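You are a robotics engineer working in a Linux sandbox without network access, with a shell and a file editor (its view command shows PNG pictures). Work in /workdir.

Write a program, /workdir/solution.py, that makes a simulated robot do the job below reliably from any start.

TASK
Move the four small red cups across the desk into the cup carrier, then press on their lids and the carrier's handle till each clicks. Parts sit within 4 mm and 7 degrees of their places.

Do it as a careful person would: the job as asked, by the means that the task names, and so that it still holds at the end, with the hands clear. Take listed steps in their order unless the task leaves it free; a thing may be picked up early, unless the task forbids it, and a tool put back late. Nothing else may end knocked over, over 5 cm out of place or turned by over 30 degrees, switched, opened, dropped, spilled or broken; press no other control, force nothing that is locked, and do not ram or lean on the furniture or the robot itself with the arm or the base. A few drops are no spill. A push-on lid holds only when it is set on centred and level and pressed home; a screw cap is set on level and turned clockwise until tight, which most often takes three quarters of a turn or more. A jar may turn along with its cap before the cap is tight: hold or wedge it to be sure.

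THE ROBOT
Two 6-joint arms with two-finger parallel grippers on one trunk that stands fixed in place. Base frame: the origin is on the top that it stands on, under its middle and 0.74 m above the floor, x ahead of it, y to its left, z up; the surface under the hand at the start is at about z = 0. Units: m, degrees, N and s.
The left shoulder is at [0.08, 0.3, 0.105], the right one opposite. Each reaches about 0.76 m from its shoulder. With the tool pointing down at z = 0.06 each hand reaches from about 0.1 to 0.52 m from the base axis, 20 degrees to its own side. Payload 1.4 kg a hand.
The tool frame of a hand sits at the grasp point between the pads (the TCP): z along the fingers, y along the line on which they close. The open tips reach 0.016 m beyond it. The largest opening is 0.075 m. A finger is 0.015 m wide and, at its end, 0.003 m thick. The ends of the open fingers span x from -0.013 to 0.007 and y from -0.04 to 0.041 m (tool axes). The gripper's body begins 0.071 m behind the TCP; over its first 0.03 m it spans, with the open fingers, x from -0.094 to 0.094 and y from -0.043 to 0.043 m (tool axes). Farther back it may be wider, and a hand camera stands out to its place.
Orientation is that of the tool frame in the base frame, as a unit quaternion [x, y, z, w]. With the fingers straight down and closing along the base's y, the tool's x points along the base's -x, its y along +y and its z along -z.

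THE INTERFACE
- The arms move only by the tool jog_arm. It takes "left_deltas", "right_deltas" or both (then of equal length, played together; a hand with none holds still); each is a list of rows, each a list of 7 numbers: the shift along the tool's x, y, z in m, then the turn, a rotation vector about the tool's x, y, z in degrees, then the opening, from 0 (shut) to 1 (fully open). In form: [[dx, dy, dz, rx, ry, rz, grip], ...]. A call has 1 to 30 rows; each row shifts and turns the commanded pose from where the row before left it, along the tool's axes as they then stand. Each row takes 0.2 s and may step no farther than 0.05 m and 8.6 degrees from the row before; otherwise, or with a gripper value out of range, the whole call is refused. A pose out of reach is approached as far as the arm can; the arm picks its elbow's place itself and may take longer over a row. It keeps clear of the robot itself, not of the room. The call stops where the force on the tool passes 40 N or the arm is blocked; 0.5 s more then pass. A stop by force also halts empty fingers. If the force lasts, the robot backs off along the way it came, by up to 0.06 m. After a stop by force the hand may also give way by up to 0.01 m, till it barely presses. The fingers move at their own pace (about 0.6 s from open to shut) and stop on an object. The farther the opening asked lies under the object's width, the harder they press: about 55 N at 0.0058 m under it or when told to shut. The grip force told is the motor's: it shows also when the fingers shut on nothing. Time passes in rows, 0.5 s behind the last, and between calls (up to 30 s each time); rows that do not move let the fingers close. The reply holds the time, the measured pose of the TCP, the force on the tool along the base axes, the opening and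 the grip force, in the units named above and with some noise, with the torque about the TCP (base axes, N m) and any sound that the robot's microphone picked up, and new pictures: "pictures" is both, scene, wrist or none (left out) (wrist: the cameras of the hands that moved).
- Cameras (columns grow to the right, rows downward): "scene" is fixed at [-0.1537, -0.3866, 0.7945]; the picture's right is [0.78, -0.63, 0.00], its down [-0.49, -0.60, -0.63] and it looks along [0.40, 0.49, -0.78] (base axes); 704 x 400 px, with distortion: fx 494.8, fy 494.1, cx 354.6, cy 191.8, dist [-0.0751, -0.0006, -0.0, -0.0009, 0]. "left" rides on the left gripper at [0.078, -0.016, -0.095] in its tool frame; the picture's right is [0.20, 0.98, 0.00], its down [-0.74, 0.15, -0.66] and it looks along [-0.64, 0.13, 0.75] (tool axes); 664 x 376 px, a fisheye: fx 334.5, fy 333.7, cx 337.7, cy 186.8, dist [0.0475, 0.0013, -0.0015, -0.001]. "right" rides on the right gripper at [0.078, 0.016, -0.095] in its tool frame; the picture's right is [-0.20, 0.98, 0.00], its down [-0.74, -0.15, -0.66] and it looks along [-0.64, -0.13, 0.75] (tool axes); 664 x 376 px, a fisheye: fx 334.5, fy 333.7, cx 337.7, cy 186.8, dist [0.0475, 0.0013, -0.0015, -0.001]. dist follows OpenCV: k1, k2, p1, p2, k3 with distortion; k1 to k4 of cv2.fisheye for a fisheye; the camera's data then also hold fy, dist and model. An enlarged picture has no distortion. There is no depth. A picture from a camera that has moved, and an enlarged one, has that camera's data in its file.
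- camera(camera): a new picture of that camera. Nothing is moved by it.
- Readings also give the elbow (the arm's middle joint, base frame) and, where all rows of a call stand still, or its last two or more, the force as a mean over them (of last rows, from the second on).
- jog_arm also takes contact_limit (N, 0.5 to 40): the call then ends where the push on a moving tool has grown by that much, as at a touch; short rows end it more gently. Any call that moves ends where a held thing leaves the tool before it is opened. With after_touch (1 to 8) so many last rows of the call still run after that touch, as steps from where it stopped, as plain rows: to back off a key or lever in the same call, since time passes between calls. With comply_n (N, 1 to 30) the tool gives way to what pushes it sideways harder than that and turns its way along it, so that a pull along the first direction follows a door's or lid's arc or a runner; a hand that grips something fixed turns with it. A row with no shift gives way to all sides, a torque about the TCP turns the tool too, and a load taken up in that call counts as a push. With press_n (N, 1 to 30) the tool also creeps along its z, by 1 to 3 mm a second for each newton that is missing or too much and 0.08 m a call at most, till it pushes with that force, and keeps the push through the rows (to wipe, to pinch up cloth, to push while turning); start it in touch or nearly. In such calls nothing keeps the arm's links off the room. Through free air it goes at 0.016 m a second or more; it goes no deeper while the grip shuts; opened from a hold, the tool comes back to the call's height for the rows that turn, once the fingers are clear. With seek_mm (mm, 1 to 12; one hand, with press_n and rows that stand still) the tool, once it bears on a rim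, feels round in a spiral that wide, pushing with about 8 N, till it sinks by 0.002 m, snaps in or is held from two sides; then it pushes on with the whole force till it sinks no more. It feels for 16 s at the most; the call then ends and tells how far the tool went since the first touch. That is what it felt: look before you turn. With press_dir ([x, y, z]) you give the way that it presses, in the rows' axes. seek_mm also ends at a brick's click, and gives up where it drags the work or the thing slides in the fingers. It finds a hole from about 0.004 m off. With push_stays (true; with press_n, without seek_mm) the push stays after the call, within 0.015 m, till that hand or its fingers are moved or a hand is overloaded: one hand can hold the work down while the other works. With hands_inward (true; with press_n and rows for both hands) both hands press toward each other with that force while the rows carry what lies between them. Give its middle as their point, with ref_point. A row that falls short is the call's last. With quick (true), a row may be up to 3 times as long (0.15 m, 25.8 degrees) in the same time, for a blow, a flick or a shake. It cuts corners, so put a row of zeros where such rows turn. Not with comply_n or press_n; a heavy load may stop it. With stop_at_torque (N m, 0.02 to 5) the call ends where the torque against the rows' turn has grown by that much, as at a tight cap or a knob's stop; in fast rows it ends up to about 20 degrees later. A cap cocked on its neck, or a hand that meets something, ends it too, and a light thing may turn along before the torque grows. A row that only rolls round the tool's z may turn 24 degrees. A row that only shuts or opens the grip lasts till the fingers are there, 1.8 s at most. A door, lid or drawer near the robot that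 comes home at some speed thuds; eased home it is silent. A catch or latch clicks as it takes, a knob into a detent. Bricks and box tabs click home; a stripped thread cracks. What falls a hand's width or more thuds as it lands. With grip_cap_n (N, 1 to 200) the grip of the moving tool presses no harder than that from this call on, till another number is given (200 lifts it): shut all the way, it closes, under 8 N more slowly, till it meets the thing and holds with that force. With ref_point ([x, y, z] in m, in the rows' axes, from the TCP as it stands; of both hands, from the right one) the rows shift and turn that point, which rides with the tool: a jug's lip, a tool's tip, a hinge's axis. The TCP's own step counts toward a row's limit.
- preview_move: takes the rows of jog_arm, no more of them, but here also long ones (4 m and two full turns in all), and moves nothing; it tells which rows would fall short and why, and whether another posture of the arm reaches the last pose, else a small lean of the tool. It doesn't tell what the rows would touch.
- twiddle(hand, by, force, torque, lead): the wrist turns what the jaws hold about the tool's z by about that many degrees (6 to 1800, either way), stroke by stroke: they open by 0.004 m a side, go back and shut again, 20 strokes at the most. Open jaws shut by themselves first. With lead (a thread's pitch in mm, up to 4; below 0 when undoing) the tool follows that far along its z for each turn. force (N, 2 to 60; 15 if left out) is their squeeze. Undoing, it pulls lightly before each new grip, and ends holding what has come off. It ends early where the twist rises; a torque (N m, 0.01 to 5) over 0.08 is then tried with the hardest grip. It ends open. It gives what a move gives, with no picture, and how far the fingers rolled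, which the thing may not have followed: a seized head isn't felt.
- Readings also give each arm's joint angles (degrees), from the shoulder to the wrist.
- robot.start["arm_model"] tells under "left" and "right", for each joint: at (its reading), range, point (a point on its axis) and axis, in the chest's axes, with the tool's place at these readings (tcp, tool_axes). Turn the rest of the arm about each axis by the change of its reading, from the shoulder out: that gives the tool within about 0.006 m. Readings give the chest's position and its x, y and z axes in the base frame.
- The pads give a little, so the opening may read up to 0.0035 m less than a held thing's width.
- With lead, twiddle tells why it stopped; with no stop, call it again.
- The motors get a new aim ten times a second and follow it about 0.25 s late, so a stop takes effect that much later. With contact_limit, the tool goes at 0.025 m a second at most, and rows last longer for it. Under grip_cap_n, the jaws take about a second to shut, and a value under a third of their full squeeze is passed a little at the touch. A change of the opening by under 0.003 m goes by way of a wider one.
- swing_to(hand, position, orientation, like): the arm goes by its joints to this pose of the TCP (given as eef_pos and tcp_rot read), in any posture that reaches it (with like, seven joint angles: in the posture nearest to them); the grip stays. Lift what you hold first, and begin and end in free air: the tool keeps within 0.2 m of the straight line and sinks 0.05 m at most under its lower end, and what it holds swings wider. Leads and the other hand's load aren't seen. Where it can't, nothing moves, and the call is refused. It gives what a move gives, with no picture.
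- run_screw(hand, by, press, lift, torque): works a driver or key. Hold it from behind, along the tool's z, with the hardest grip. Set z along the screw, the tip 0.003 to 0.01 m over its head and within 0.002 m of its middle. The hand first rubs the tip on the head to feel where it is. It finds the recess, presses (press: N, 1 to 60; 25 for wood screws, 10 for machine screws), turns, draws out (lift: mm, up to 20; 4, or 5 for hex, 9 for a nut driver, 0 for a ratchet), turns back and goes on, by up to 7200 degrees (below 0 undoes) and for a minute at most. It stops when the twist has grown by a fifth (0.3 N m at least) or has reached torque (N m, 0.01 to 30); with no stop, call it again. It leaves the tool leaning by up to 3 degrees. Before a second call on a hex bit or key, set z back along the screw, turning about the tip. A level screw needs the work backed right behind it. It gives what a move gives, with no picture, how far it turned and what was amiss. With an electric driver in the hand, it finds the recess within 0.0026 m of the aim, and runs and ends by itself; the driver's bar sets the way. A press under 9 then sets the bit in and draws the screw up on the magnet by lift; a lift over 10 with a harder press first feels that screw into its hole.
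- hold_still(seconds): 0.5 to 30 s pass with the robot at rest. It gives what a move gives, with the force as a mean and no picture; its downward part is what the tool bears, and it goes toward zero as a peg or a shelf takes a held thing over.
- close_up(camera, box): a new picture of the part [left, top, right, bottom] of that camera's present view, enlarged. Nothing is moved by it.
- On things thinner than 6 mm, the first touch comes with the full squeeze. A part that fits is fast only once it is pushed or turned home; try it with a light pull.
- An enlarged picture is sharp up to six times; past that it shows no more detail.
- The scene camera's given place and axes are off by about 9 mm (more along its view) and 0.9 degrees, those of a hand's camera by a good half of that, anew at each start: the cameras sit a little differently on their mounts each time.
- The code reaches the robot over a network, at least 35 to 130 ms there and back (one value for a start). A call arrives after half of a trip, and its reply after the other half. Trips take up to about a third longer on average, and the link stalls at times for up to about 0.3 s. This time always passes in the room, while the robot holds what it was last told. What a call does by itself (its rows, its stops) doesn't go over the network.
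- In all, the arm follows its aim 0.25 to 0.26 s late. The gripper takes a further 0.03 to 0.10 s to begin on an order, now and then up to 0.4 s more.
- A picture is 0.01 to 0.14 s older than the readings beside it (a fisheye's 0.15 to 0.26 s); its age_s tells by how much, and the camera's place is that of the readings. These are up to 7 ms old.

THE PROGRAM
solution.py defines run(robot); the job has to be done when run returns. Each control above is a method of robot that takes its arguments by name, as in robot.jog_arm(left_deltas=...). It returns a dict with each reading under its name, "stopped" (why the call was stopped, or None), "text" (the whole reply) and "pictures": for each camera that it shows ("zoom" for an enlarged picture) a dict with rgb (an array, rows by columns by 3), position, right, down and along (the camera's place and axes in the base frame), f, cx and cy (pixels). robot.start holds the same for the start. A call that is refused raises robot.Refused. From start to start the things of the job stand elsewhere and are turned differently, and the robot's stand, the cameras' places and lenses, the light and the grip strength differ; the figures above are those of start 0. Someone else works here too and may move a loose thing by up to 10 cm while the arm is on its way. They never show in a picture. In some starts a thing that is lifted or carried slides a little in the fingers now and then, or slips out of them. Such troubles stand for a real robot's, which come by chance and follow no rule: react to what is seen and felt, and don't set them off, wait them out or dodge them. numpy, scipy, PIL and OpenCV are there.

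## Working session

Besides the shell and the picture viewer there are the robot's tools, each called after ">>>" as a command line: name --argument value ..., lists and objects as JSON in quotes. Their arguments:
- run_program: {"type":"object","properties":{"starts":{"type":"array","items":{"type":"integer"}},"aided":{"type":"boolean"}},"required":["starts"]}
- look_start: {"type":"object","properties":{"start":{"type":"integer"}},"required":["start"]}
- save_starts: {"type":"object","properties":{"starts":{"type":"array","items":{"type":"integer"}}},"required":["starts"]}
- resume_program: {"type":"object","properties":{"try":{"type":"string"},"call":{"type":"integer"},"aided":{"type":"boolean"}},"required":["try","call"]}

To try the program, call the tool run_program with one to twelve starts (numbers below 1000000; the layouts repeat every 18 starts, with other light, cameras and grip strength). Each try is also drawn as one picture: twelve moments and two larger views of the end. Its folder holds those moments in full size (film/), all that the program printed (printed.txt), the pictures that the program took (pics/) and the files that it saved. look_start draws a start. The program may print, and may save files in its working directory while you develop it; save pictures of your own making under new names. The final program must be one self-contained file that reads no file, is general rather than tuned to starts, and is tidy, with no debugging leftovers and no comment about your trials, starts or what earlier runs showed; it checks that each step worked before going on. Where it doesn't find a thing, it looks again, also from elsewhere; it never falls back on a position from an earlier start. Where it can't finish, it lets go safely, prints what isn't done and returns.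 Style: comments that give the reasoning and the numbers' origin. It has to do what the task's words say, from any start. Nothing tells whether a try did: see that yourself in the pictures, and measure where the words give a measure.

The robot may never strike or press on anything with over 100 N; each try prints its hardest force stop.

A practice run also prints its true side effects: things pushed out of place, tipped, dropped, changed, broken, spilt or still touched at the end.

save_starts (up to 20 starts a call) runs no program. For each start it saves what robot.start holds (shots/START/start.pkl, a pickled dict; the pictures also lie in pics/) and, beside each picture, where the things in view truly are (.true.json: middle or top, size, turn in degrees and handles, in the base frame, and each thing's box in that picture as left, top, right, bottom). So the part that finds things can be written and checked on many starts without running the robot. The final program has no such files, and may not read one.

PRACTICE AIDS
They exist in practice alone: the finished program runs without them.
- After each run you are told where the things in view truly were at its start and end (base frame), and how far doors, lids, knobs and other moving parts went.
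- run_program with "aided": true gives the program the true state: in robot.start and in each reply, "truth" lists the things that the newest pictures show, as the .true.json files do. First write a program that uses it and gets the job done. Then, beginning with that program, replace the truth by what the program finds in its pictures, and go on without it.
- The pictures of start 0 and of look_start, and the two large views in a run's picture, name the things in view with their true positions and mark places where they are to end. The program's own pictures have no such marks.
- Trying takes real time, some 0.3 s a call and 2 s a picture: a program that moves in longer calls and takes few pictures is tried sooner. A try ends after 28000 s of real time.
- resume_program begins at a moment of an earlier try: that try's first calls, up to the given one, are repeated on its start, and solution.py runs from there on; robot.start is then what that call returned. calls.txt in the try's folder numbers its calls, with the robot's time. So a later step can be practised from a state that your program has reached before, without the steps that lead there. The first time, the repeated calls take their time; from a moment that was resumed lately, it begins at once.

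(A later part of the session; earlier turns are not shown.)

>>> run_program --starts '[13]'

```text
start 13: the program ran to its end; ended at 302 s after 237 calls; force stops 0; side effects: none; picture: runs/013_start13/film.png
truly, at the start (base frame, m): small red cup middle [0.38, 0.321, 0.048], turned 8.0 degrees; small red cup middle [0.388, 0.192, 0.048], turned -120.0 degrees; small red cup middle [0.287, 0.224, 0.048], turned 90.0 degrees; small red cup middle [0.195, 0.21, 0.048], turned 85.0 degrees; small black lid middle [0.34, -0.1, 0.018], turned -90.0 degrees; small black lid middle [0.312, -0.198, 0.018], turned -113.0 degrees; small black lid middle [0.225, -0.103, 0.018], turned -90.0 degrees; small black lid middle [0.218, -0.196, 0.018], turned -90.0 degrees; carrier handle middle [0.415, 0.045, 0.071], turned -90.0 degrees; display module middle [0.38, -0.305, 0.022], turned -90.0 degrees; encoder knob middle [0.38, -0.38, 0.028], turned -90.0 degrees; driver module middle [0.31, -0.281, 0.024], turned -90.0 degrees; driver module middle [0.31, -0.334, 0.024], turned -90.0 degrees; driver module middle [0.31, -0.387, 0.024], turned -90.0 degrees; plug-in relay middle [0.24, -0.3, 0.033], turned -90.0 degrees; plug-in relay middle [0.24, -0.375, 0.033], turned -90.0 degrees
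truly, at the end (base frame, m): small red cup middle [0.319, 0.088, 0.051], turned -35.0 degrees; small red cup middle [0.233, 0.087, 0.051], turned -150.0 degrees; small red cup middle [0.232, 0.001, 0.051], turned 48.0 degrees; small red cup middle [0.319, 0.002, 0.051], turned 68.0 degrees; small black lid middle [0.34, -0.1, 0.018], turned -90.0 degrees; small black lid middle [0.312, -0.198, 0.018], turned -113.0 degrees; small black lid middle [0.233, 0.087, 0.092], turned -72.0 degrees; small black lid middle [0.319, 0.088, 0.092], turned -57.0 degrees; carrier handle middle [0.415, 0.045, 0.071], turned -90.0 degrees; plug-in relay middle [0.24, -0.375, 0.033], turned -90.0 degrees; driver module middle [0.31, -0.387, 0.024], turned -90.0 degrees; plug-in relay middle [0.24, -0.3, 0.033], turned -90.0 degrees; driver module middle [0.31, -0.334, 0.024], turned -90.0 degrees; encoder knob middle [0.38, -0.38, 0.028], turned -90.0 degrees; driver module middle [0.31, -0.281, 0.024], turned -90.0 degrees; display module middle [0.38, -0.305, 0.022], turned -90.0 degrees
```

```bash
cd /workdir; f=$(ls -d runs/* | tail -1); wc -l $f/log.txt; grep -A50 -m1 "follow<take" $f/log.txt | sed 's/ sd .*//; s/ F \[[^]]*\]//' | cut -c1-140; tail -4 $f/log.txt
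```

```text
335 runs/013_start13/log.txt
   v17 follow<take cup [203.0,214.0,9.7] d [2.8,-1.6,-0.1] tilt [-0.1,-0.5] yaw -0.0 sup 0.93/0.80 seen 0.97
#18 33.8 l move<settle n5 [199.1,216.3,101.9] gap 75.2 0N  err [0.4,0.0,0.5] rot [0.1,0.0,0.1] 
   v19 follow<take cup [201.8,215.3,9.4] d [-1.3,1.3,-0.3] tilt [0.2,-0.3] yaw -0.0 sup 0.92/0.74 seen 1.00
#20 35.1 l move<settle n5 [197.2,216.7,87.5] gap 75.2 0N  left hand out of reach, approached as far as the arm can: row 3 (row 3: the arm wo
   v21 follow<take cup [201.9,213.8,8.9] d [0.1,-1.5,-0.5] tilt [-0.0,-0.5] yaw -0.0 sup 0.93/0.71 seen 1.00
#22 36.1 l move<settle n3 [197.8,216.4,87.7] gap 75.2 0N  left hand out of reach, approached as far as the arm can: row 1 (row 1: the arm wo
#23 38.5 l fingers<take n3 [197.8,216.4,87.3] gap 51.6 6N grip_cap_n=6 
#24 39.5 l take<fetch n2 [197.8,216.4,87.3] gap 51.6 7N 
#25 41.0 l move<take n5 [197.4,217.0,106.9] gap 51.6 7N  err [-0.4,0.6,-5.4] rot [0.0,-0.0,-0.1] 
   v26 inspect<take held0.890 [199.2,214.9,29.2] d [-1.9,0.2,1.1] tilt [-0.2,0.1] yaw -31.7 sup 0.63/0.35 seen 0.78
   v26 inspect<take held0.905 [199.2,215.5,29.2] d [-2.0,0.8,1.1] tilt [-0.2,0.3] yaw -31.6 sup 0.85/0.39 seen 0.78
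   v26 inspect<take held0.920 [199.9,215.2,28.8] d [-1.3,0.6,0.7] tilt [-0.2,0.2] yaw -31.6 sup 0.90/0.66 seen 0.78
   v26 inspect<take held0.935 [200.5,215.0,28.1] d [-0.7,0.4,0.0] tilt [-0.3,0.2] yaw -31.3 sup 0.91/0.67 seen 0.77
   v26 inspect<take held0.950 [201.7,214.5,27.1] d [0.5,-0.1,-1.0] tilt [-0.4,0.1] yaw -31.4 sup 0.80/0.48 seen 0.77
   v26 inspect<take held0.965 [202.9,214.1,26.9] d [1.7,-0.6,-1.2] tilt [-0.6,-0.4] yaw -31.4 sup 0.81/0.52 seen 0.77
   v26 inspect<take held0.980 [203.2,214.2,26.5] d [2.0,-0.5,-1.6] tilt [-0.7,-0.3] yaw -31.4 sup 0.70/0.42 seen 0.77
   v26 inspect<take held0.995 [203.5,214.2,26.5] d [2.4,-0.4,-1.6] tilt [-1.0,-0.4] yaw -31.4 sup 0.63/0.36 seen 0.76
#27 45.5 l move<go n16 [318.2,6.9,154.0] gap 51.6 7N  err [0.1,-0.2,3.3] rot [-0.0,-0.6,-0.2] 
   v28 inspect<put_cup held0.935 [322.5,4.8,75.6] d [-0.2,0.1,0.4] tilt [0.1,-0.8] yaw -48.5 sup 0.92/0.63 seen 0.77
   v28 track<put_cup carrier [281.8,48.7,11.7] d [2.7,0.5,1.7] tilt [-0.0,-0.2] yaw 88.8 sup 1.00/0.83 seen 0.18
#29 47.1 l move<settle n4 [319.4,7.3,134.8] gap 51.6 7N  err [-1.4,-0.2,-0.4] rot [0.2,0.3,0.0] 
#30 48.4 l nudge<settle n3 [321.2,8.2,135.0] gap 51.6 7N  e 2.6 2.7 went [-0.3,0.0,-0.1,-0.1,-0.0,-0.3]
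   v31 inspect<put_cup held0.935 [323.7,6.3,56.4] d [-0.2,0.1,0.2] tilt [0.1,0.1] yaw -48.5 sup 0.86/0.55 seen 0.77
   v31 track<put_cup carrier [282.1,48.9,11.2] d [0.4,0.2,-0.5] tilt [-0.2,-0.2] yaw 89.1 sup 1.00/0.85 seen 0.22
#32 49.8 l nudge<settle n3 [322.0,7.0,131.9] gap 51.6 7N  e 1.8 3.4 went [0.0,0.1,0.5,-0.9,-0.0,0.1]
#33 51.0 l nudge<settle n3 [322.3,7.0,130.2] gap 51.6 7N  e 1.5 1.8 went [-0.0,0.0,0.4,-0.4,-0.0,-0.0]
#34 52.1 l nudge<settle n3 [322.3,7.1,130.2] gap 51.6 7N  e 1.7 1.8 went [0.0,-0.1,0.2,-0.2,0.1,0.1]
#35 53.3 l nudge<settle n3 [321.6,8.1,129.0] gap 51.6 6N  e 1.8 1.9 went [-0.0,0.1,0.2,0.1,-0.0,0.0]
#36 54.5 l nudge<settle n3 [320.9,8.9,132.1] gap 51.6 7N  e 0.7 1.6 went [-0.0,-0.6,0.2,0.0,-0.1,-0.1]
   v37 inspect<put_cup held0.935 [323.8,6.7,53.9] d [-0.1,0.0,0.1] tilt [-0.2,-0.2] yaw -48.4 sup 0.86/0.56 seen 0.77
   v37 track<put_cup carrier [282.3,48.9,11.1] d [0.1,0.1,-0.1] tilt [-0.3,-0.2] yaw 89.1 sup 0.98/0.87 seen 0.23
#38 55.9 l nudge<settle n3 [321.4,8.3,130.4] gap 51.6 6N  e 2.2 2.4 went [0.0,0.1,0.2,-0.5,-0.0,0.1]
   v39 inspect<put_cup held0.935 [324.5,5.7,51.9] d [0.1,-0.0,-0.1] tilt [-0.4,-0.3] yaw -48.4 sup 0.86/0.55 seen 0.77
   v39 track<put_cup carrier [282.3,48.7,11.0] d [-0.0,-0.3,-0.1] tilt [-0.3,-0.2] yaw 89.0 sup 1.00/0.87 seen 0.23
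#40 58.3 l move<put_cup n8 [321.5,7.1,97.3] gap 51.6 7N  err [-0.0,-0.8,1.2] rot [-0.0,0.0,0.0] 
   v41 inspect<put_cup held0.935 [325.4,3.4,18.5] d [1.0,-1.4,-0.3] tilt [-1.2,-0.8] yaw -48.4 sup 0.62/0.50 seen 0.77
   v41 track<put_cup carrier [281.6,48.4,10.2] d [-0.7,-0.3,-0.8] tilt [-0.1,-0.2] yaw 89.2 sup 1.00/0.82 seen 0.23
#42 59.9 l fingers<release n3 [322.7,5.8,95.7] gap 65.6 0N 
#43 61.5 l move<put_cup n5 [324.8,4.6,136.3] gap 65.6 0N  err [2.1,-1.2,0.6] rot [-0.6,-0.5,0.0] 
#44 63.1 l fingers<put_cup n3 [324.2,4.5,136.7] gap 74.8 0N 
   v45 track<put_cup carrier [282.0,48.7,10.8] d [0.4,0.4,0.6] tilt [-0.2,-0.1] yaw 89.1 sup 0.89/0.71 seen 0.43
#46 66.9 l move<go n15 [241.7,242.1,152.7] gap 74.8 0N  err [-2.1,-0.5,-0.3] rot [0.1,0.7,0.4] 
   v47 find<note cup [290.2,228.7,9.4] d [0.7,-1.1,-0.6] tilt [0.3,-0.2] yaw -0.0 sup 0.92/0.71 seen 1.00
   v47 find<note cup [392.7,194.6,7.6] d [-0.9,0.8,-2.4] tilt [0.3,-0.4] yaw -0.0 sup 0.73/0.47 seen 1.00
   v47 find<note cup [383.7,323.3,10.5] d [2.2,-2.4,0.5] tilt [0.0,-0.3] yaw 0.0 sup 0.93/0.85 seen 0.35
#48 69.0 l move<go n6 [283.7,230.0,122.7] gap 74.8 0N  err [-2.1,0.4,0.5] rot [-0.1,0.4,-0.3] 
   v49 follow<take cup [292.3,229.0,9.1] d [2.1,0.4,-0.3] tilt [0.5,-0.4] yaw -0.0 sup 0.94/0.81 seen 1.00
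#50 70.7 l move<settle n5 [289.0,227.7,101.0] gap 74.8 0N  err [1.3,-1.9,0.1] rot [-0.3,-0.1,0.2] 
   v51 follow<take cup [291.3,227.7,8.4] d [-1.0,-1.3,-0.7] tilt [0.5,-0.2] yaw -0.0 sup 0.96/0.78 seen 1.00
#52 72.5 l move<settle n5 [288.3,228.5,79.6] gap 74.8 0N  err [1.4,0.1,1.5] rot [-0.1,-0.4,0.1] 
#53 73.7 l nudge<settle n3 [287.9,228.4,79.1] gap 74.8 0N  e 1.8 2.1 went [0.0,0.0,0.1,-0.0,-0.0,0.0]
#237 301.5 l move<go n23 [260.1,388.0,177.2] F [-2.8,-3.1,-4.6] gap 72.8 0N  err [0.9,-4.9,0.2] rot [-0.7,0.2,0.3] 
left bend [-1.3,-1.3,0.2] offset [0.0,0.0,3.0] mount [76.4,-15.8,-94.8] clicks 0 fric [0.7,1.3,0.8,0.9,1.0,1.0]
right bend [0.0,0.0,0.0] offset [0.0,0.0,0.0] mount [77.5,16.5,-94.9] clicks 0 fric [1.0,1.0,1.0,1.0,1.0,1.0]
cpu 28 calls 237
```

```bash
cd /workdir/dev; ls; ls src; wc -l src/*; cat build.sh; cat debug.py
```

```text
a.png
b.png
base.py
build.sh
camcls.py
debug.py
e2.py
e3.py
e4.py
e5.py
f1.py
f10.py
f2.py
f3.py
f4.py
f5.py
f6.py
f7.py
f8.py
f9.py
kin.py
lib.py
m0.png
m1.png
m2.png
mont.py
r1.py
r2.py
sheet.py
show.py
src
t1.py
t2.py
t3.py
t4.py
t5.py
t6.py
t7.py
t8.py
vis.py
x1.py
10_head.py
20_shapes.py
30_vision.py
40_arm.py
50_desk.py
60_job.py
   84 src/10_head.py
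  182 src/20_shapes.py
  160 src/30_vision.py
  244 src/40_arm.py
  121 src/50_desk.py
  251 src/60_job.py
 1042 total
#!/bin/bash
cd /workdir; cat dev/src/[0-9]*.py "$@" > solution.py; python3 -c "import ast;ast.parse(open('solution.py').read())"


# ---- development wrapper ----
import pickle as _pk, traceback as _tb, sys as _sys, time as _time
_f = open('log.txt', 'w'); _V = []; _N = [0]; _JOB = []; _CALLS = []
def _fmt(x): return str(np.round(x, 1).tolist()).replace(' ', '') if isinstance(x, np.ndarray) else str(x)
def P(*a): print(*map(_fmt, a), file=_f, flush=True)
def _who(n=2):
    out = []; f = _sys._getframe(n)
    while f and len(out) < 2:
        nm = f.f_code.co_name
        if nm[0] not in '_<' and nm not in ('jog', 'snapshot', 'run', 'wait'): out.append(nm)
        f = f.f_back
    return '<'.join(out)
class _Proxy:
    def __init__(s, r): s._r = r; s.start = r.start; s.Refused = r.Refused
    def __getattr__(s, name):
        def _call(**k):
            r = getattr(s._r, name)(**k); _N[0] += 1; _CALLS.append((name, k, {a: b for a, b in r.items() if a != 'pictures'}))
            side = 'right' if 'right_deltas' in k or k.get('camera') == 'right' else 'left'
            extra = [l for l in r['text'].split('\n') if l and not l.startswith(('left_', 'right_', 'chest', 'time', 'left joints', 'right joints'))]
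            if name == 'jog_arm':
                P(f'#{_N[0]}', r['time'], side[0], _who(), f'n{len(k[side + "_deltas"])}', np.array(r[side + '_eef_pos']) * 1e3, 'F', np.array(r[side + '_contact_force']), 'gap %.1f %.0fN' % (r[side + '_finger_gap'] * 1e3, r[side + '_gripper_force']),
                  *[f'{a}={b}' for a, b in k.items() if not a.endswith(('deltas', 'dir'))], r['stopped'] or '', *extra)
            elif name not in ('camera', 'close_up'): P(f'#{_N[0]}', name, *extra)
            return r
        return _call
_vi = View.__init__
def _init(s, picture, pose):
    _vi(s, picture, pose); s.n = _N[0]; s.pic = picture; s.fits = []; _flush(); _V.append(s)
View.__init__ = _init
_fit = View.fit
def _myfit(s, shape, guess, spread, search=0.0, axes=np.eye(3)):
    p = _fit(s, shape, guess, spread, search, axes); w = _who()
    if not w.startswith('find') or p.support > shape.support:
        P(f'   v{s.n}', w, getattr(shape, 'name', 0) or (f'held{shape.scale[1]:.3f}' if hasattr(shape, 'scale') else 'fingers'), p.p * 1e3, 'd', (p.p - guess.p) * 1e3, 'tilt', swing(Z, p.R[:, 2])[:2] / DEG, 'yaw %.1f' % (heading(p.R[:, 0]) / DEG), 'sup %.2f/%.2f seen %.2f' % (p.support, p.merit, p.seen), 'sd', p.spread[:3] * 1e3)
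        Pn, Nn, Cn = s.outline(shape, p); off, sc, found, shown = s.edges(Pn, Nn, Cn, 2)
        s.fits.append((type(shape).__name__, p.p, p.R, s.pixels(Pn)[shown], (found & (np.abs(off) < 1))[shown], guess.p, guess.R))
    return p
View.fit = _myfit
_DUMP = []
def _flush():
    while _V:
        v = _V.pop(0)
        if not v.fits and not v.n: continue
        _DUMP.append(dict(n=v.n, pic={k: x for k, x in v.pic.items() if k != 'rgb'}, jpg=cv2.imencode('.png', v.pic['rgb'])[1], p=v.pose.p, R=v.pose.R, fits=v.fits, hidden=np.packbits(v.cues[..., HIDDEN] > 0)))
_mv = Arm.move
def _move(s, *c, **k):
    ok = _mv(s, *c, **k); e = c[-1]
    _f.seek(_f.tell() - 1); P(' err', (s.pose.p - e.p) * 1e3, 'rot', turn_vector(s.pose.R @ e.R.T) / DEG, '' if ok else 'STOP'); return ok
Arm.move = _move
_nd = Arm.nudge
def _nudge(s, e, J):
    ok = _nd(s, e, J); _f.seek(_f.tell() - 1); P(' e', length(e[:2]).round(1), length(e).round(1), 'went', s.went / DEG); return ok
Arm.nudge = _nudge
_ji = Job.__init__
def _jinit(s, robot): _ji(s, robot); _JOB.append(s)
Job.__init__ = _jinit
_run = run
def run(robot):
    t = _time.process_time()
    try: _run(_Proxy(robot))
    except BaseException: P(*[l.strip() for l in _tb.format_exc().splitlines() if not l.startswith('    ')][-5:]); print(_tb.format_exc().splitlines()[-1])
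    finally:
        _flush(); _pk.dump(_DUMP, open('views.pkl', 'wb')); _pk.dump(({a: b for a, b in robot.start.items() if a != 'pictures'}, _CALLS), open('calls.pkl', 'wb'))
        for a in (_JOB[0].left, _JOB[0].right): P(a.side, 'bend', a.bend / DEG, 'offset', a.offset * 1e3, 'mount', a.mount.p * 1e3, 'clicks', a.clicks, 'fric', a.friction)
        P('cpu', round(_time.process_time() - t), 'calls', _N[0])
```

```bash
cd /workdir/dev; cat src/10_head.py src/20_shapes.py
```

```text
"""Puts four cups into a carrier, clicks their lids on, and clicks the carrier's handle in.

The joints are soft and the readings lie millimetres and degrees off the truth, so no place is
taken on trust: the hand's camera measures the held part and its seat in one picture, by fitting
their known outlines to the picture's edges, and the hand moves by the difference.
Lengths are in metres, angles in radians unless they are said to be degrees.
"""
import cv2
import numpy as np
from scipy.spatial.transform import Rotation

X, Y, Z = np.eye(3)
DEG = np.pi / 180


class Failed(Exception):
    """A step could not be done; the text says which."""


# ------------------------------------------------------------------------------------ geometry

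def length(v):
    return np.linalg.norm(v, axis=-1)


def unit(v):
    return v / (length(v)[..., None] + 1e-12)


def turn(vector):
    """Rotation matrix of a rotation vector."""
    return cv2.Rodrigues(np.asarray(vector, float))[0]


def turn_vector(matrix):
    return Rotation.from_matrix(matrix).as_rotvec()


def swing(a, b):
    """The shortest rotation, as a vector, that lays the unit vector a on b."""
    axis = np.cross(a, b)
    return unit(axis) * np.arctan2(length(axis), a @ b)


def heading(v):
    return np.arctan2(v[1], v[0])


def grid(*axes):
    return np.stack(np.meshgrid(*axes, indexing='ij'), -1).reshape(-1, len(axes))


def pointing(yaw, pitch):
    """Tool axes with a level closing line and the fingers leaning by pitch toward yaw."""
    return turn(yaw * Z) @ turn((np.pi - pitch) * Y)


class Pose:
    """A place p with axes R (as columns). Calling it takes points from its frame to the outer one."""

    def __init__(self, p=(0, 0, 0), R=np.eye(3)):
        self.p, self.R = np.array(p, float), np.array(R, float)

    def __call__(self, points):
        return points @ self.R.T + self.p

    def __matmul__(self, other):
        return Pose(self(other.p), self.R @ other.R)

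    def inverse(self):
        return Pose(-self.p @ self.R, self.R.T)

    def moved(self, shift, rotation=(0, 0, 0)):
        """Shifted, and turned about its own origin, both in the outer frame's axes."""
        return Pose(self.p + shift, turn(rotation) @ self.R)

    def less(self, other):
        """The shift and the rotation vector that take the other pose to this one."""
        return np.r_[self.p - other.p, turn_vector(self.R @ other.R.T)]

    def tilt(self):
        return np.arccos(np.clip(self.R[2, 2], -1, 1))


# -------------------------------------------------------------------------------------- shapes
# Sizes of the kit's parts and of the fingers, measured in enlarged pictures. A part's origin is
# the middle of its foot. outline(eye) gives points on its visible edges, the outward normals there
# and the colour cue that falls off across each; solid(points) tells which points lie within it.

DARK, RED, ORANGE, GREY, HIDDEN = range(5)
MAT = 0.010                # top of the mat; the bare desk is at 0


def edge(eye, points, tangents, outward, cue, bulge=0.0):
    """One stretch of outline; bulge is the radius to which the edge is rounded."""
    normals = unit(np.cross(tangents, points - eye))
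    normals *= np.sign((normals * outward).sum(-1))[:, None]
    return points + bulge * normals, normals, np.full(len(points), cue)


def ring(eye, centre, radius, cue, bulge=0.0, count=48, facing=1):
    angle = (np.arange(count) + 0.5) * 2 * np.pi / count
    out = np.c_[np.cos(angle), np.sin(angle), 0 * angle]
    return edge(eye, centre + radius * out, np.cross(Z, out), facing * out, cue, bulge)


def line(eye, a, b, outward, cue, step=0.004):
    count = max(2, round(length(np.subtract(b, a)) / step))
    share = (np.arange(count)[:, None] + 0.5) / count
    return edge(eye, a + share * np.subtract(b, a), np.subtract(b, a), outward, cue)


def joined(stretches):
    return tuple(np.concatenate(column) for column in zip(*stretches))


class Cup:
    name, cue, radius, height = 'cup', RED, 0.0295, 0.076
    lean, support = 0.04, 0.6
    rim, foot, flare = 0.02845, 0.02065, 0.1048      # middle of the rolled rim; wall r = foot + flare z

    def outline(self, eye):
        # The wall's two sides as seen from the eye are where its tangent planes touch the cone.
        cosine = np.clip((self.foot + self.flare * eye[2]) / max(length(eye[:2]), 1e-6), -1, 1)
        points, normals, cues = ring(eye, (self.height - 0.001) * Z, self.rim, GREY, 0.001, 64)
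        # Between them the rim is seen against the wall, so there it is the red that ends.
        near = unit(points[:, :2]) @ unit(eye[:2]) > cosine + 0.1
        normals[near], cues[near] = -normals[near], RED
        # The red print begins 2.3 mm above the foot.
        stretches = [(points, normals, cues), ring(eye, 0.0023 * Z, 0.0209, RED)]
        for angle in heading(eye) + np.array([-1, 1]) * np.arccos(cosine):
            out = turn(angle * Z) @ X
            stretches.append(line(eye, *[(self.foot + self.flare * z) * out + z * Z for z in (0.006, 0.068)], out, RED))
        return joined(stretches)

    def solid(self, points):
        z = points[..., 2]
        return length(points[..., :2]) < np.interp(z, (0, 0.074), (0.0204, 0.0281), 0, 0)


class Lid:
    name, cue, radius, height = 'lid', DARK, 0.031, 0.016
    lean, support = 0.15, 0.78                       # it may lie aslant on the mat's edge
    rings = ((0.0305, 0.0005, 0.0005), (0.0287, 0.0046, 0.002), (0.0237, 0.0139, 0.002))  # r, z, bulge

    def outline(self, eye):
        return joined([ring(eye, z * Z, r, DARK, bulge, 64) for r, z, bulge in self.rings])

    def solid(self, points):
        z = points[..., 2]
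        radius = np.interp(z, (0, 0.005, 0.0066, 0.0145, 0.0158), (0.0308, 0.0305, 0.0275, 0.0254, 0.0237), 0, 0)
        return length(points[..., :2]) < radius


class Handle:
    """A flat part in its x-z plane: a loop on a stem, which ends in the tab that clicks."""
    name, cue, radius, height = 'handle', ORANGE, 0.036, 0.118
    lean, support = 0.05, 0.55
    shoulder, half = 0.019, 0.0035
    loop, window = (0.0355, 0.081, 0.118), (0.0265, 0.090, 0.109)     # half width, bottom, top
    stem, tab = 0.012, 0.0075

    def __init__(self, free=False):
        self.free = free                       # out of its holder, so that the tab shows

    def outline(self, eye):
        (w, low, top), (v, sill, lintel), corner = self.loop, self.window, 0.008
        sides = [((-w + corner, top), (w - corner, top), Z), ((-v + 0.003, lintel), (v - 0.003, lintel), -Z),
                 ((-v + 0.003, sill), (v - 0.003, sill), Z)]
        for s in (-1, 1):
            sides += [((s * w, low + corner), (s * w, top - corner), s * X),
                      ((s * v, sill + 0.003), (s * v, lintel - 0.003), -s * X),
                      ((s * self.stem, low), (s * (w - corner), low), -Z),
                      ((s * self.stem, self.shoulder + 0.002), (s * self.stem, low), s * X)]
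        stretches = []
        for (x0, z0), (x1, z1), out in sides:
            for face in (-Y, Y):
                a, b = (np.array([x, 0, z]) + self.half * face for x, z in ((x0, z0), (x1, z1)))
                stretches.append(line(eye, a, b, out + face, ORANGE, 0.003))
        return joined(stretches)

    def solid(self, points):
        x, y, z = np.abs(points[..., 0]), np.abs(points[..., 1]), points[..., 2]
        loop, window = ((x < w) & (z > low) & (z < top) for w, low, top in (self.loop, self.window))
        return (y < self.half) & (loop & ~window | (x < self.stem) & (z > self.shoulder) & (z < self.loop[1]))


class Carrier:
    """The top plate with four holes and the slot (along x), and the parts that sit in it so far."""
    name, cue, radius, height = 'carrier', GREY, 0.082, 0.037
    lean, support = 0.05, 0.6
    holes = grid((-0.0431, 0.0431), (-0.0431, 0.0431), (0.0035,))     # where the cups' feet rest
    hole_radius, corner, slot = 0.0243, 0.016, (0.008, 0.0025)

    def __init__(self):
        self.parts = []                        # (shape, place of its foot)

    def outline(self, eye):
        top, straight = self.height * Z, self.radius - self.corner
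        stretches = [ring(eye, hole * (1, 1, 0) + top, self.hole_radius, GREY, count=32, facing=-1)
                     for hole in self.holes]
        for out, along in ((X, Y), (-X, Y), (Y, X), (-Y, X)):
            middle = top + self.radius * out
            stretches.append(line(eye, middle - straight * along, middle + straight * along, out, GREY, 0.007))
            middle, reach = top + out * (*self.slot, 0), 0.8 * along * (*self.slot, 0)
            stretches.append(line(eye, middle - reach, middle + reach, out, DARK, 0.002))
        for shape, place in self.parts:
            points, normals, cues = shape.outline(eye - place)
            above = points[:, 2] + place[2] > self.height
            stretches.append((points[above] + place, normals[above], cues[above]))
        return joined(stretches)

    def solid(self, points):
        inside = np.zeros(points.shape[:-1], bool)
        for shape, place in self.parts:
            inside |= shape.solid(points - place)
        return inside


class Squeezed:
    """A held part: the fingers narrow a paper cup along its y axis, by up to a tenth."""

    def __init__(self, shape, width):
        self.shape, self.height, self.scale = shape, shape.height, np.array([1, width, 1])
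        self.cue = shape.cue

    def outline(self, eye):
        points, normals, cues = self.shape.outline(eye / self.scale)
        return points * self.scale, unit(normals / self.scale), cues

    def solid(self, points):
        return self.shape.solid(points / self.scale)


class Fingers:
    """Both fingers in the tool frame. Columns: z, x of the back edge, thickness."""
    cue, height, front = DARK, 0.0, 0.0065
    table = np.array([(16, -7.2, 2.4), (13, -9.6, 2.9), (8, -14.3, 3.8), (0, -20.7, 5.2), (-10, -27.3, 7),
                      (-20, -33.9, 11), (-30, -55, 21), (-43, -94, 28)]) / 1000

    def __init__(self, gap):
        self.gap = gap

    def corners(self, side):
        """The corners of one finger's cross sections: inner back, outer front, inner front, outer back."""
        z, back, thick = self.table.T
        inner, outer = side * self.gap / 2 + 0 * z, side * (self.gap / 2 + thick)
        front = self.front + 0 * z
        return [np.c_[x, y, z] for x, y in ((back, inner), (front, outer), (front, inner), (back, outer))]

    def outline(self, eye):
        stretches = []
        for side in (-1, 1):
            inner, outer, front, _ = self.corners(side)
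            stretches += [line(eye, inner[i], inner[i + 1], -side * Y - X, DARK, 0.003) for i in range(5)]
            stretches += [line(eye, outer[i], outer[i + 1], side * Y, DARK, 0.003) for i in range(4)]
            stretches.append(line(eye, front[0], outer[0], Z, DARK))
        return joined(stretches)

    def solid(self, points):
        return np.zeros(points.shape[:-1], bool)


CUP, LID, HANDLE = Cup(), Lid(), Handle()
```

```bash
cd /workdir/dev; cat src/30_vision.py
```

```text
# -------------------------------------------------------------------------------------- vision

def camera_pose(picture):
    axes = np.array([picture['right'], picture['down'], picture['along']]).T
    return Pose(picture['position'], Rotation.from_matrix(axes).as_matrix())


class View:
    """A picture with its camera's pose, in which known shapes are searched for and measured."""

    def __init__(self, picture, pose):
        self.pose, self.lens, self.dist = pose, picture.get('model'), picture.get('dist')
        self.focal = np.array([picture['f'], picture.get('fy', picture['f'])])
        self.centre = np.array([picture['cx'], picture['cy']])
        self.rgb = cv2.GaussianBlur(picture['rgb'].astype(np.float32), (0, 0), 0.8)
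        r, g, b = cv2.split(self.rgb)
        most, least = np.maximum(np.maximum(r, g), b), np.minimum(np.minimum(r, g), b)
        # The cues are ratios, so that exposure drops out, scaled to change by about 1 across a good edge.
        self.cues = np.dstack([-np.log(most + 10) / 0.7, np.maximum(r - g, 0) / (r + g + 20) / 0.4,
                               np.clip(np.minimum(2 * (g - b), r - g - 0.7 * b) / (r + 20) / 0.25, 0, 1),
                               np.clip(1.6 - (most - least) / (most + 10) / 0.2, 0, 1), 0 * r])
        self.cues[[0, -1], :, HIDDEN] = self.cues[:, [0, -1], HIDDEN] = 1
        # The level from which a cue counts as that colour; black is half as bright as the brighter parts.
        self.least = {DARK: np.percentile(self.cues[::4, ::4, DARK], 25) + 1, RED: 0.8, ORANGE: 0.6, GREY: 0.6}

    def pixels(self, points):
        c = (points - self.pose.p) @ self.pose.R
        u = c[..., :2] / np.maximum(c[..., 2:], 1e-4)
        r2, k = (u * u).sum(-1, keepdims=True) + 1e-12, self.dist
        if self.lens == 'fisheye':
            angle = np.arctan(np.sqrt(r2))
            u = u * angle / np.sqrt(r2) * np.polyval([*k[::-1], 1], angle * angle)
        elif self.lens:
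            u = u * np.polyval([k[4], k[1], k[0], 1], np.minimum(r2, 2))
        return u * self.focal + self.centre

    def cues_at(self, points):
        rows, columns = self.rgb.shape[:2]
        u = np.clip(self.pixels(points) + 0.5, 0, (columns - 1, rows - 1)).astype(int)
        return self.cues[u[..., 1], u[..., 0]]

    def hide(self, points, margin=4):
        """Marks as hidden what lies behind the hull of these points, and margin pixels round it."""
        points = points[(points - self.pose.p) @ self.pose.R[:, 2] > 0.01]
        if len(points) > 2:
            hull = cv2.convexHull(np.clip(self.pixels(points), -4000, 4000).astype(np.int32))
            mask = np.zeros(self.rgb.shape[:2], np.uint8)
            cv2.fillConvexPoly(mask, hull, 1)
            cv2.polylines(mask, [hull], True, 1, 2 * margin + 1)
            self.cues[mask > 0, HIDDEN] = 1

    def outline(self, shape, pose):
        """The shape's outline in the outer frame, less what the shape itself covers."""
        eye = pose.inverse()(self.pose.p)
        points, normals, cues = shape.outline(eye)
        steps = np.r_[0.0005:0.012:0.001, 0.012:0.13:0.003][:, None, None]
        beside, sight = points + 0.0002 * normals, unit(eye - points)
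        shown = ~shape.solid(beside + steps * sight).any(0)
        if shape.cue in (DARK, ORANGE):        # all of one colour: an edge also needs a free background
            shown &= ~shape.solid(beside - steps * sight).any(0)
        return pose(points[shown]), normals[shown] @ pose.R.T, cues[shown]

    def contrast(self, points, normals, cues, reach):
        """How well (0..1) the picture changes as it should across each point, and whether it shows."""
        inner, outer = self.cues_at(points - reach * normals), self.cues_at(points + reach * normals)
        drop = inner - outer
        drop[..., GREY] = inner[..., GREY] * np.minimum(4 * np.abs(drop[..., DARK]) + drop[..., GREY], 1)
        value = np.clip(drop[..., np.arange(len(cues)), cues], 0, 1)
        return value, inner[..., HIDDEN] + outer[..., HIDDEN] == 0

    def match(self, shape, pose, shifts, reach):
        """A score (0..1) for each shift of the shape; what is hidden counts as a poor match."""
        outline = self.outline(shape, pose)
        points, normals, cues = (column[::max(1, len(column) // 50)] for column in outline)
        value, shown = self.contrast(points + shifts[:, None], normals, cues, reach)
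        return np.where(shown, value, 0.25).mean(1)

    def edges(self, points, normals, cues, width):
        """For each point: pixels to the best edge within width, pixels per metre, found, shown."""
        at = self.pixels(points)
        along = unit(self.pixels(points + 1e-4 * np.cross(normals, points - self.pose.p)) - at)
        across = along[:, ::-1] * (1, -1)
        scale = ((self.pixels(points + 1e-5 * normals) - at) * across).sum(1) / 1e-5
        across, scale = across * np.sign(scale)[:, None], np.abs(scale)
        offsets = np.arange(-width - 1, width + 1.01, 0.5)
        path = (at[:, None] + offsets[:, None] * across[:, None]).astype(np.float32)
        profile = sum(cv2.remap(self.rgb, path + side * along[:, None].astype(np.float32), None,
                                cv2.INTER_LINEAR, borderMode=cv2.BORDER_REPLICATE) for side in (-1, 0, 1)) / 3
        slope = length(profile[:, 2:] - profile[:, :-2])
        before, here, after = slope[:, :-2], slope[:, 1:-1], slope[:, 2:]
        offsets, step = offsets[2:-2], normals / scale[:, None]
        value, shown = self.contrast(points + offsets[:, None, None] * step, step, cues, 1.8)
        peaks = here * (here >= before) * (here > after) * (here > 2) * ((value > 0.12) & shown).T
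        best = np.arange(len(at)), np.argmax(peaks * np.exp(-0.5 * (offsets / width) ** 2), 1)
        # A parabola through the three samples round the peak places the edge between pixels.
        fraction = 0.25 * (before - after)[best] / np.minimum((before - 2 * here + after)[best], -1e-9)
        found = peaks[best] > 0
        return np.where(found, offsets[best[1]] + fraction, 0), scale, found, shown[len(offsets) // 2]

    def fit(self, shape, guess, spread, search=0.0, axes=np.eye(3)):
        """The shape's pose near a guess whose error has the spreads (along the axes, and about them).

        The result also tells the share of the visible outline that lies on edges (support), the share
        of the outline that is visible (seen) and the spreads that are left.
        """
        spread, pose = np.asarray(spread, float), guess
        if search:
            sight = unit(guess.p + shape.height / 2 * Z - self.pose.p)
            side = unit(np.cross(sight, X + Y + Z))
            steps = np.linspace(-search, search, 19)
            shifts = grid(steps, steps, steps[1::4]) @ np.array([side, np.cross(sight, side), sight])
            score = self.match(shape, guess, shifts, max(search / 9, 0.001))
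            pose = guess.moved(shifts[np.argmax(score - 0.01 * length(shifts @ axes / spread[:3]) ** 2)])
        for width in (7, 5, 3, 2, 2):
            points, normals, cues = self.outline(shape, pose)
            offset, scale, found, shown = self.edges(points, normals, cues, width)
            slopes = scale[:, None] * np.c_[normals @ axes, np.cross(points - pose.p, normals) @ axes] * spread
            drift = np.r_[(pose.p - guess.p) @ axes, turn_vector(pose.R @ guess.R.T) @ axes] / spread
            change = np.zeros(6)
            for softness in (0.6, 0.4, 0.25, 0.25):
                weight = found / (1 + ((offset - slopes @ change) / (softness * width)) ** 2) ** 2
                normal = slopes.T @ (slopes * weight[:, None]) + np.eye(6)
                change = np.linalg.solve(normal, slopes.T @ (weight * offset) - drift)
            pose = pose.moved(*(change * spread).reshape(2, 3) @ axes.T)
        pose.support = (found & shown & (np.abs(offset - slopes @ change) < 1)).sum() / max(shown.sum(), 1)
        pose.merit = weight.sum() / max(shown.sum(), 1)
        pose.seen, pose.spread = shown.mean(), spread * np.sqrt(np.diag(np.linalg.inv(normal)))
        return pose

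    def coloured(self, shape, pose):
        """Whether the shape's own colour lies just within its outline."""
        points, normals, cues = self.outline(shape, pose)
        inner = self.cues_at((points - 0.003 * normals)[cues == shape.cue])
        levels = inner[inner[:, HIDDEN] == 0, shape.cue]
        return len(levels) > 5 and np.percentile(levels, 75) > self.least[shape.cue]

    def find(self, shape, area, z, yaws=(0,)):
        """All things of this shape that stand in the area (x, x, y, y) at about height z, best first."""
        shifts = grid(*[np.arange(-0.03, 0.031, 0.004)] * 2, (0,))
        hits = []
        for tile in grid(*(np.arange(low + 0.03, high + 0.03, 0.064) for low, high in (area[:2], area[2:])), (z,)):
            cues = self.cues_at(tile + shifts + 0.6 * shape.height * Z)
            if not (cues[cues[:, HIDDEN] == 0, shape.cue] > self.least[shape.cue]).any():
                continue
            for yaw in yaws:
                pose = Pose(tile, turn(yaw * Z))
                score = self.match(shape, pose, shifts, 0.004)
                hits.append((score.max(), pose.moved(shifts[np.argmax(score)])))
        tried, things = [], []
        for score, pose in sorted(hits, key=lambda hit: -hit[0])[:24]:
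            if score < 0.42 or any(length((pose.p - p)[:2]) < 0.02 for p in tried):
                continue
            tried.append(pose.p)
            pose = self.fit(shape, pose, (0.01, 0.01, 0.008, shape.lean, shape.lean, 0.1), 0.008)
            if (pose.support > shape.support and pose.seen > 0.45 and self.coloured(shape, pose)
                    and all(length((pose.p - other.p)[:2]) > 1.5 * shape.radius for other in things)):
                things.append(pose)
        return things
```

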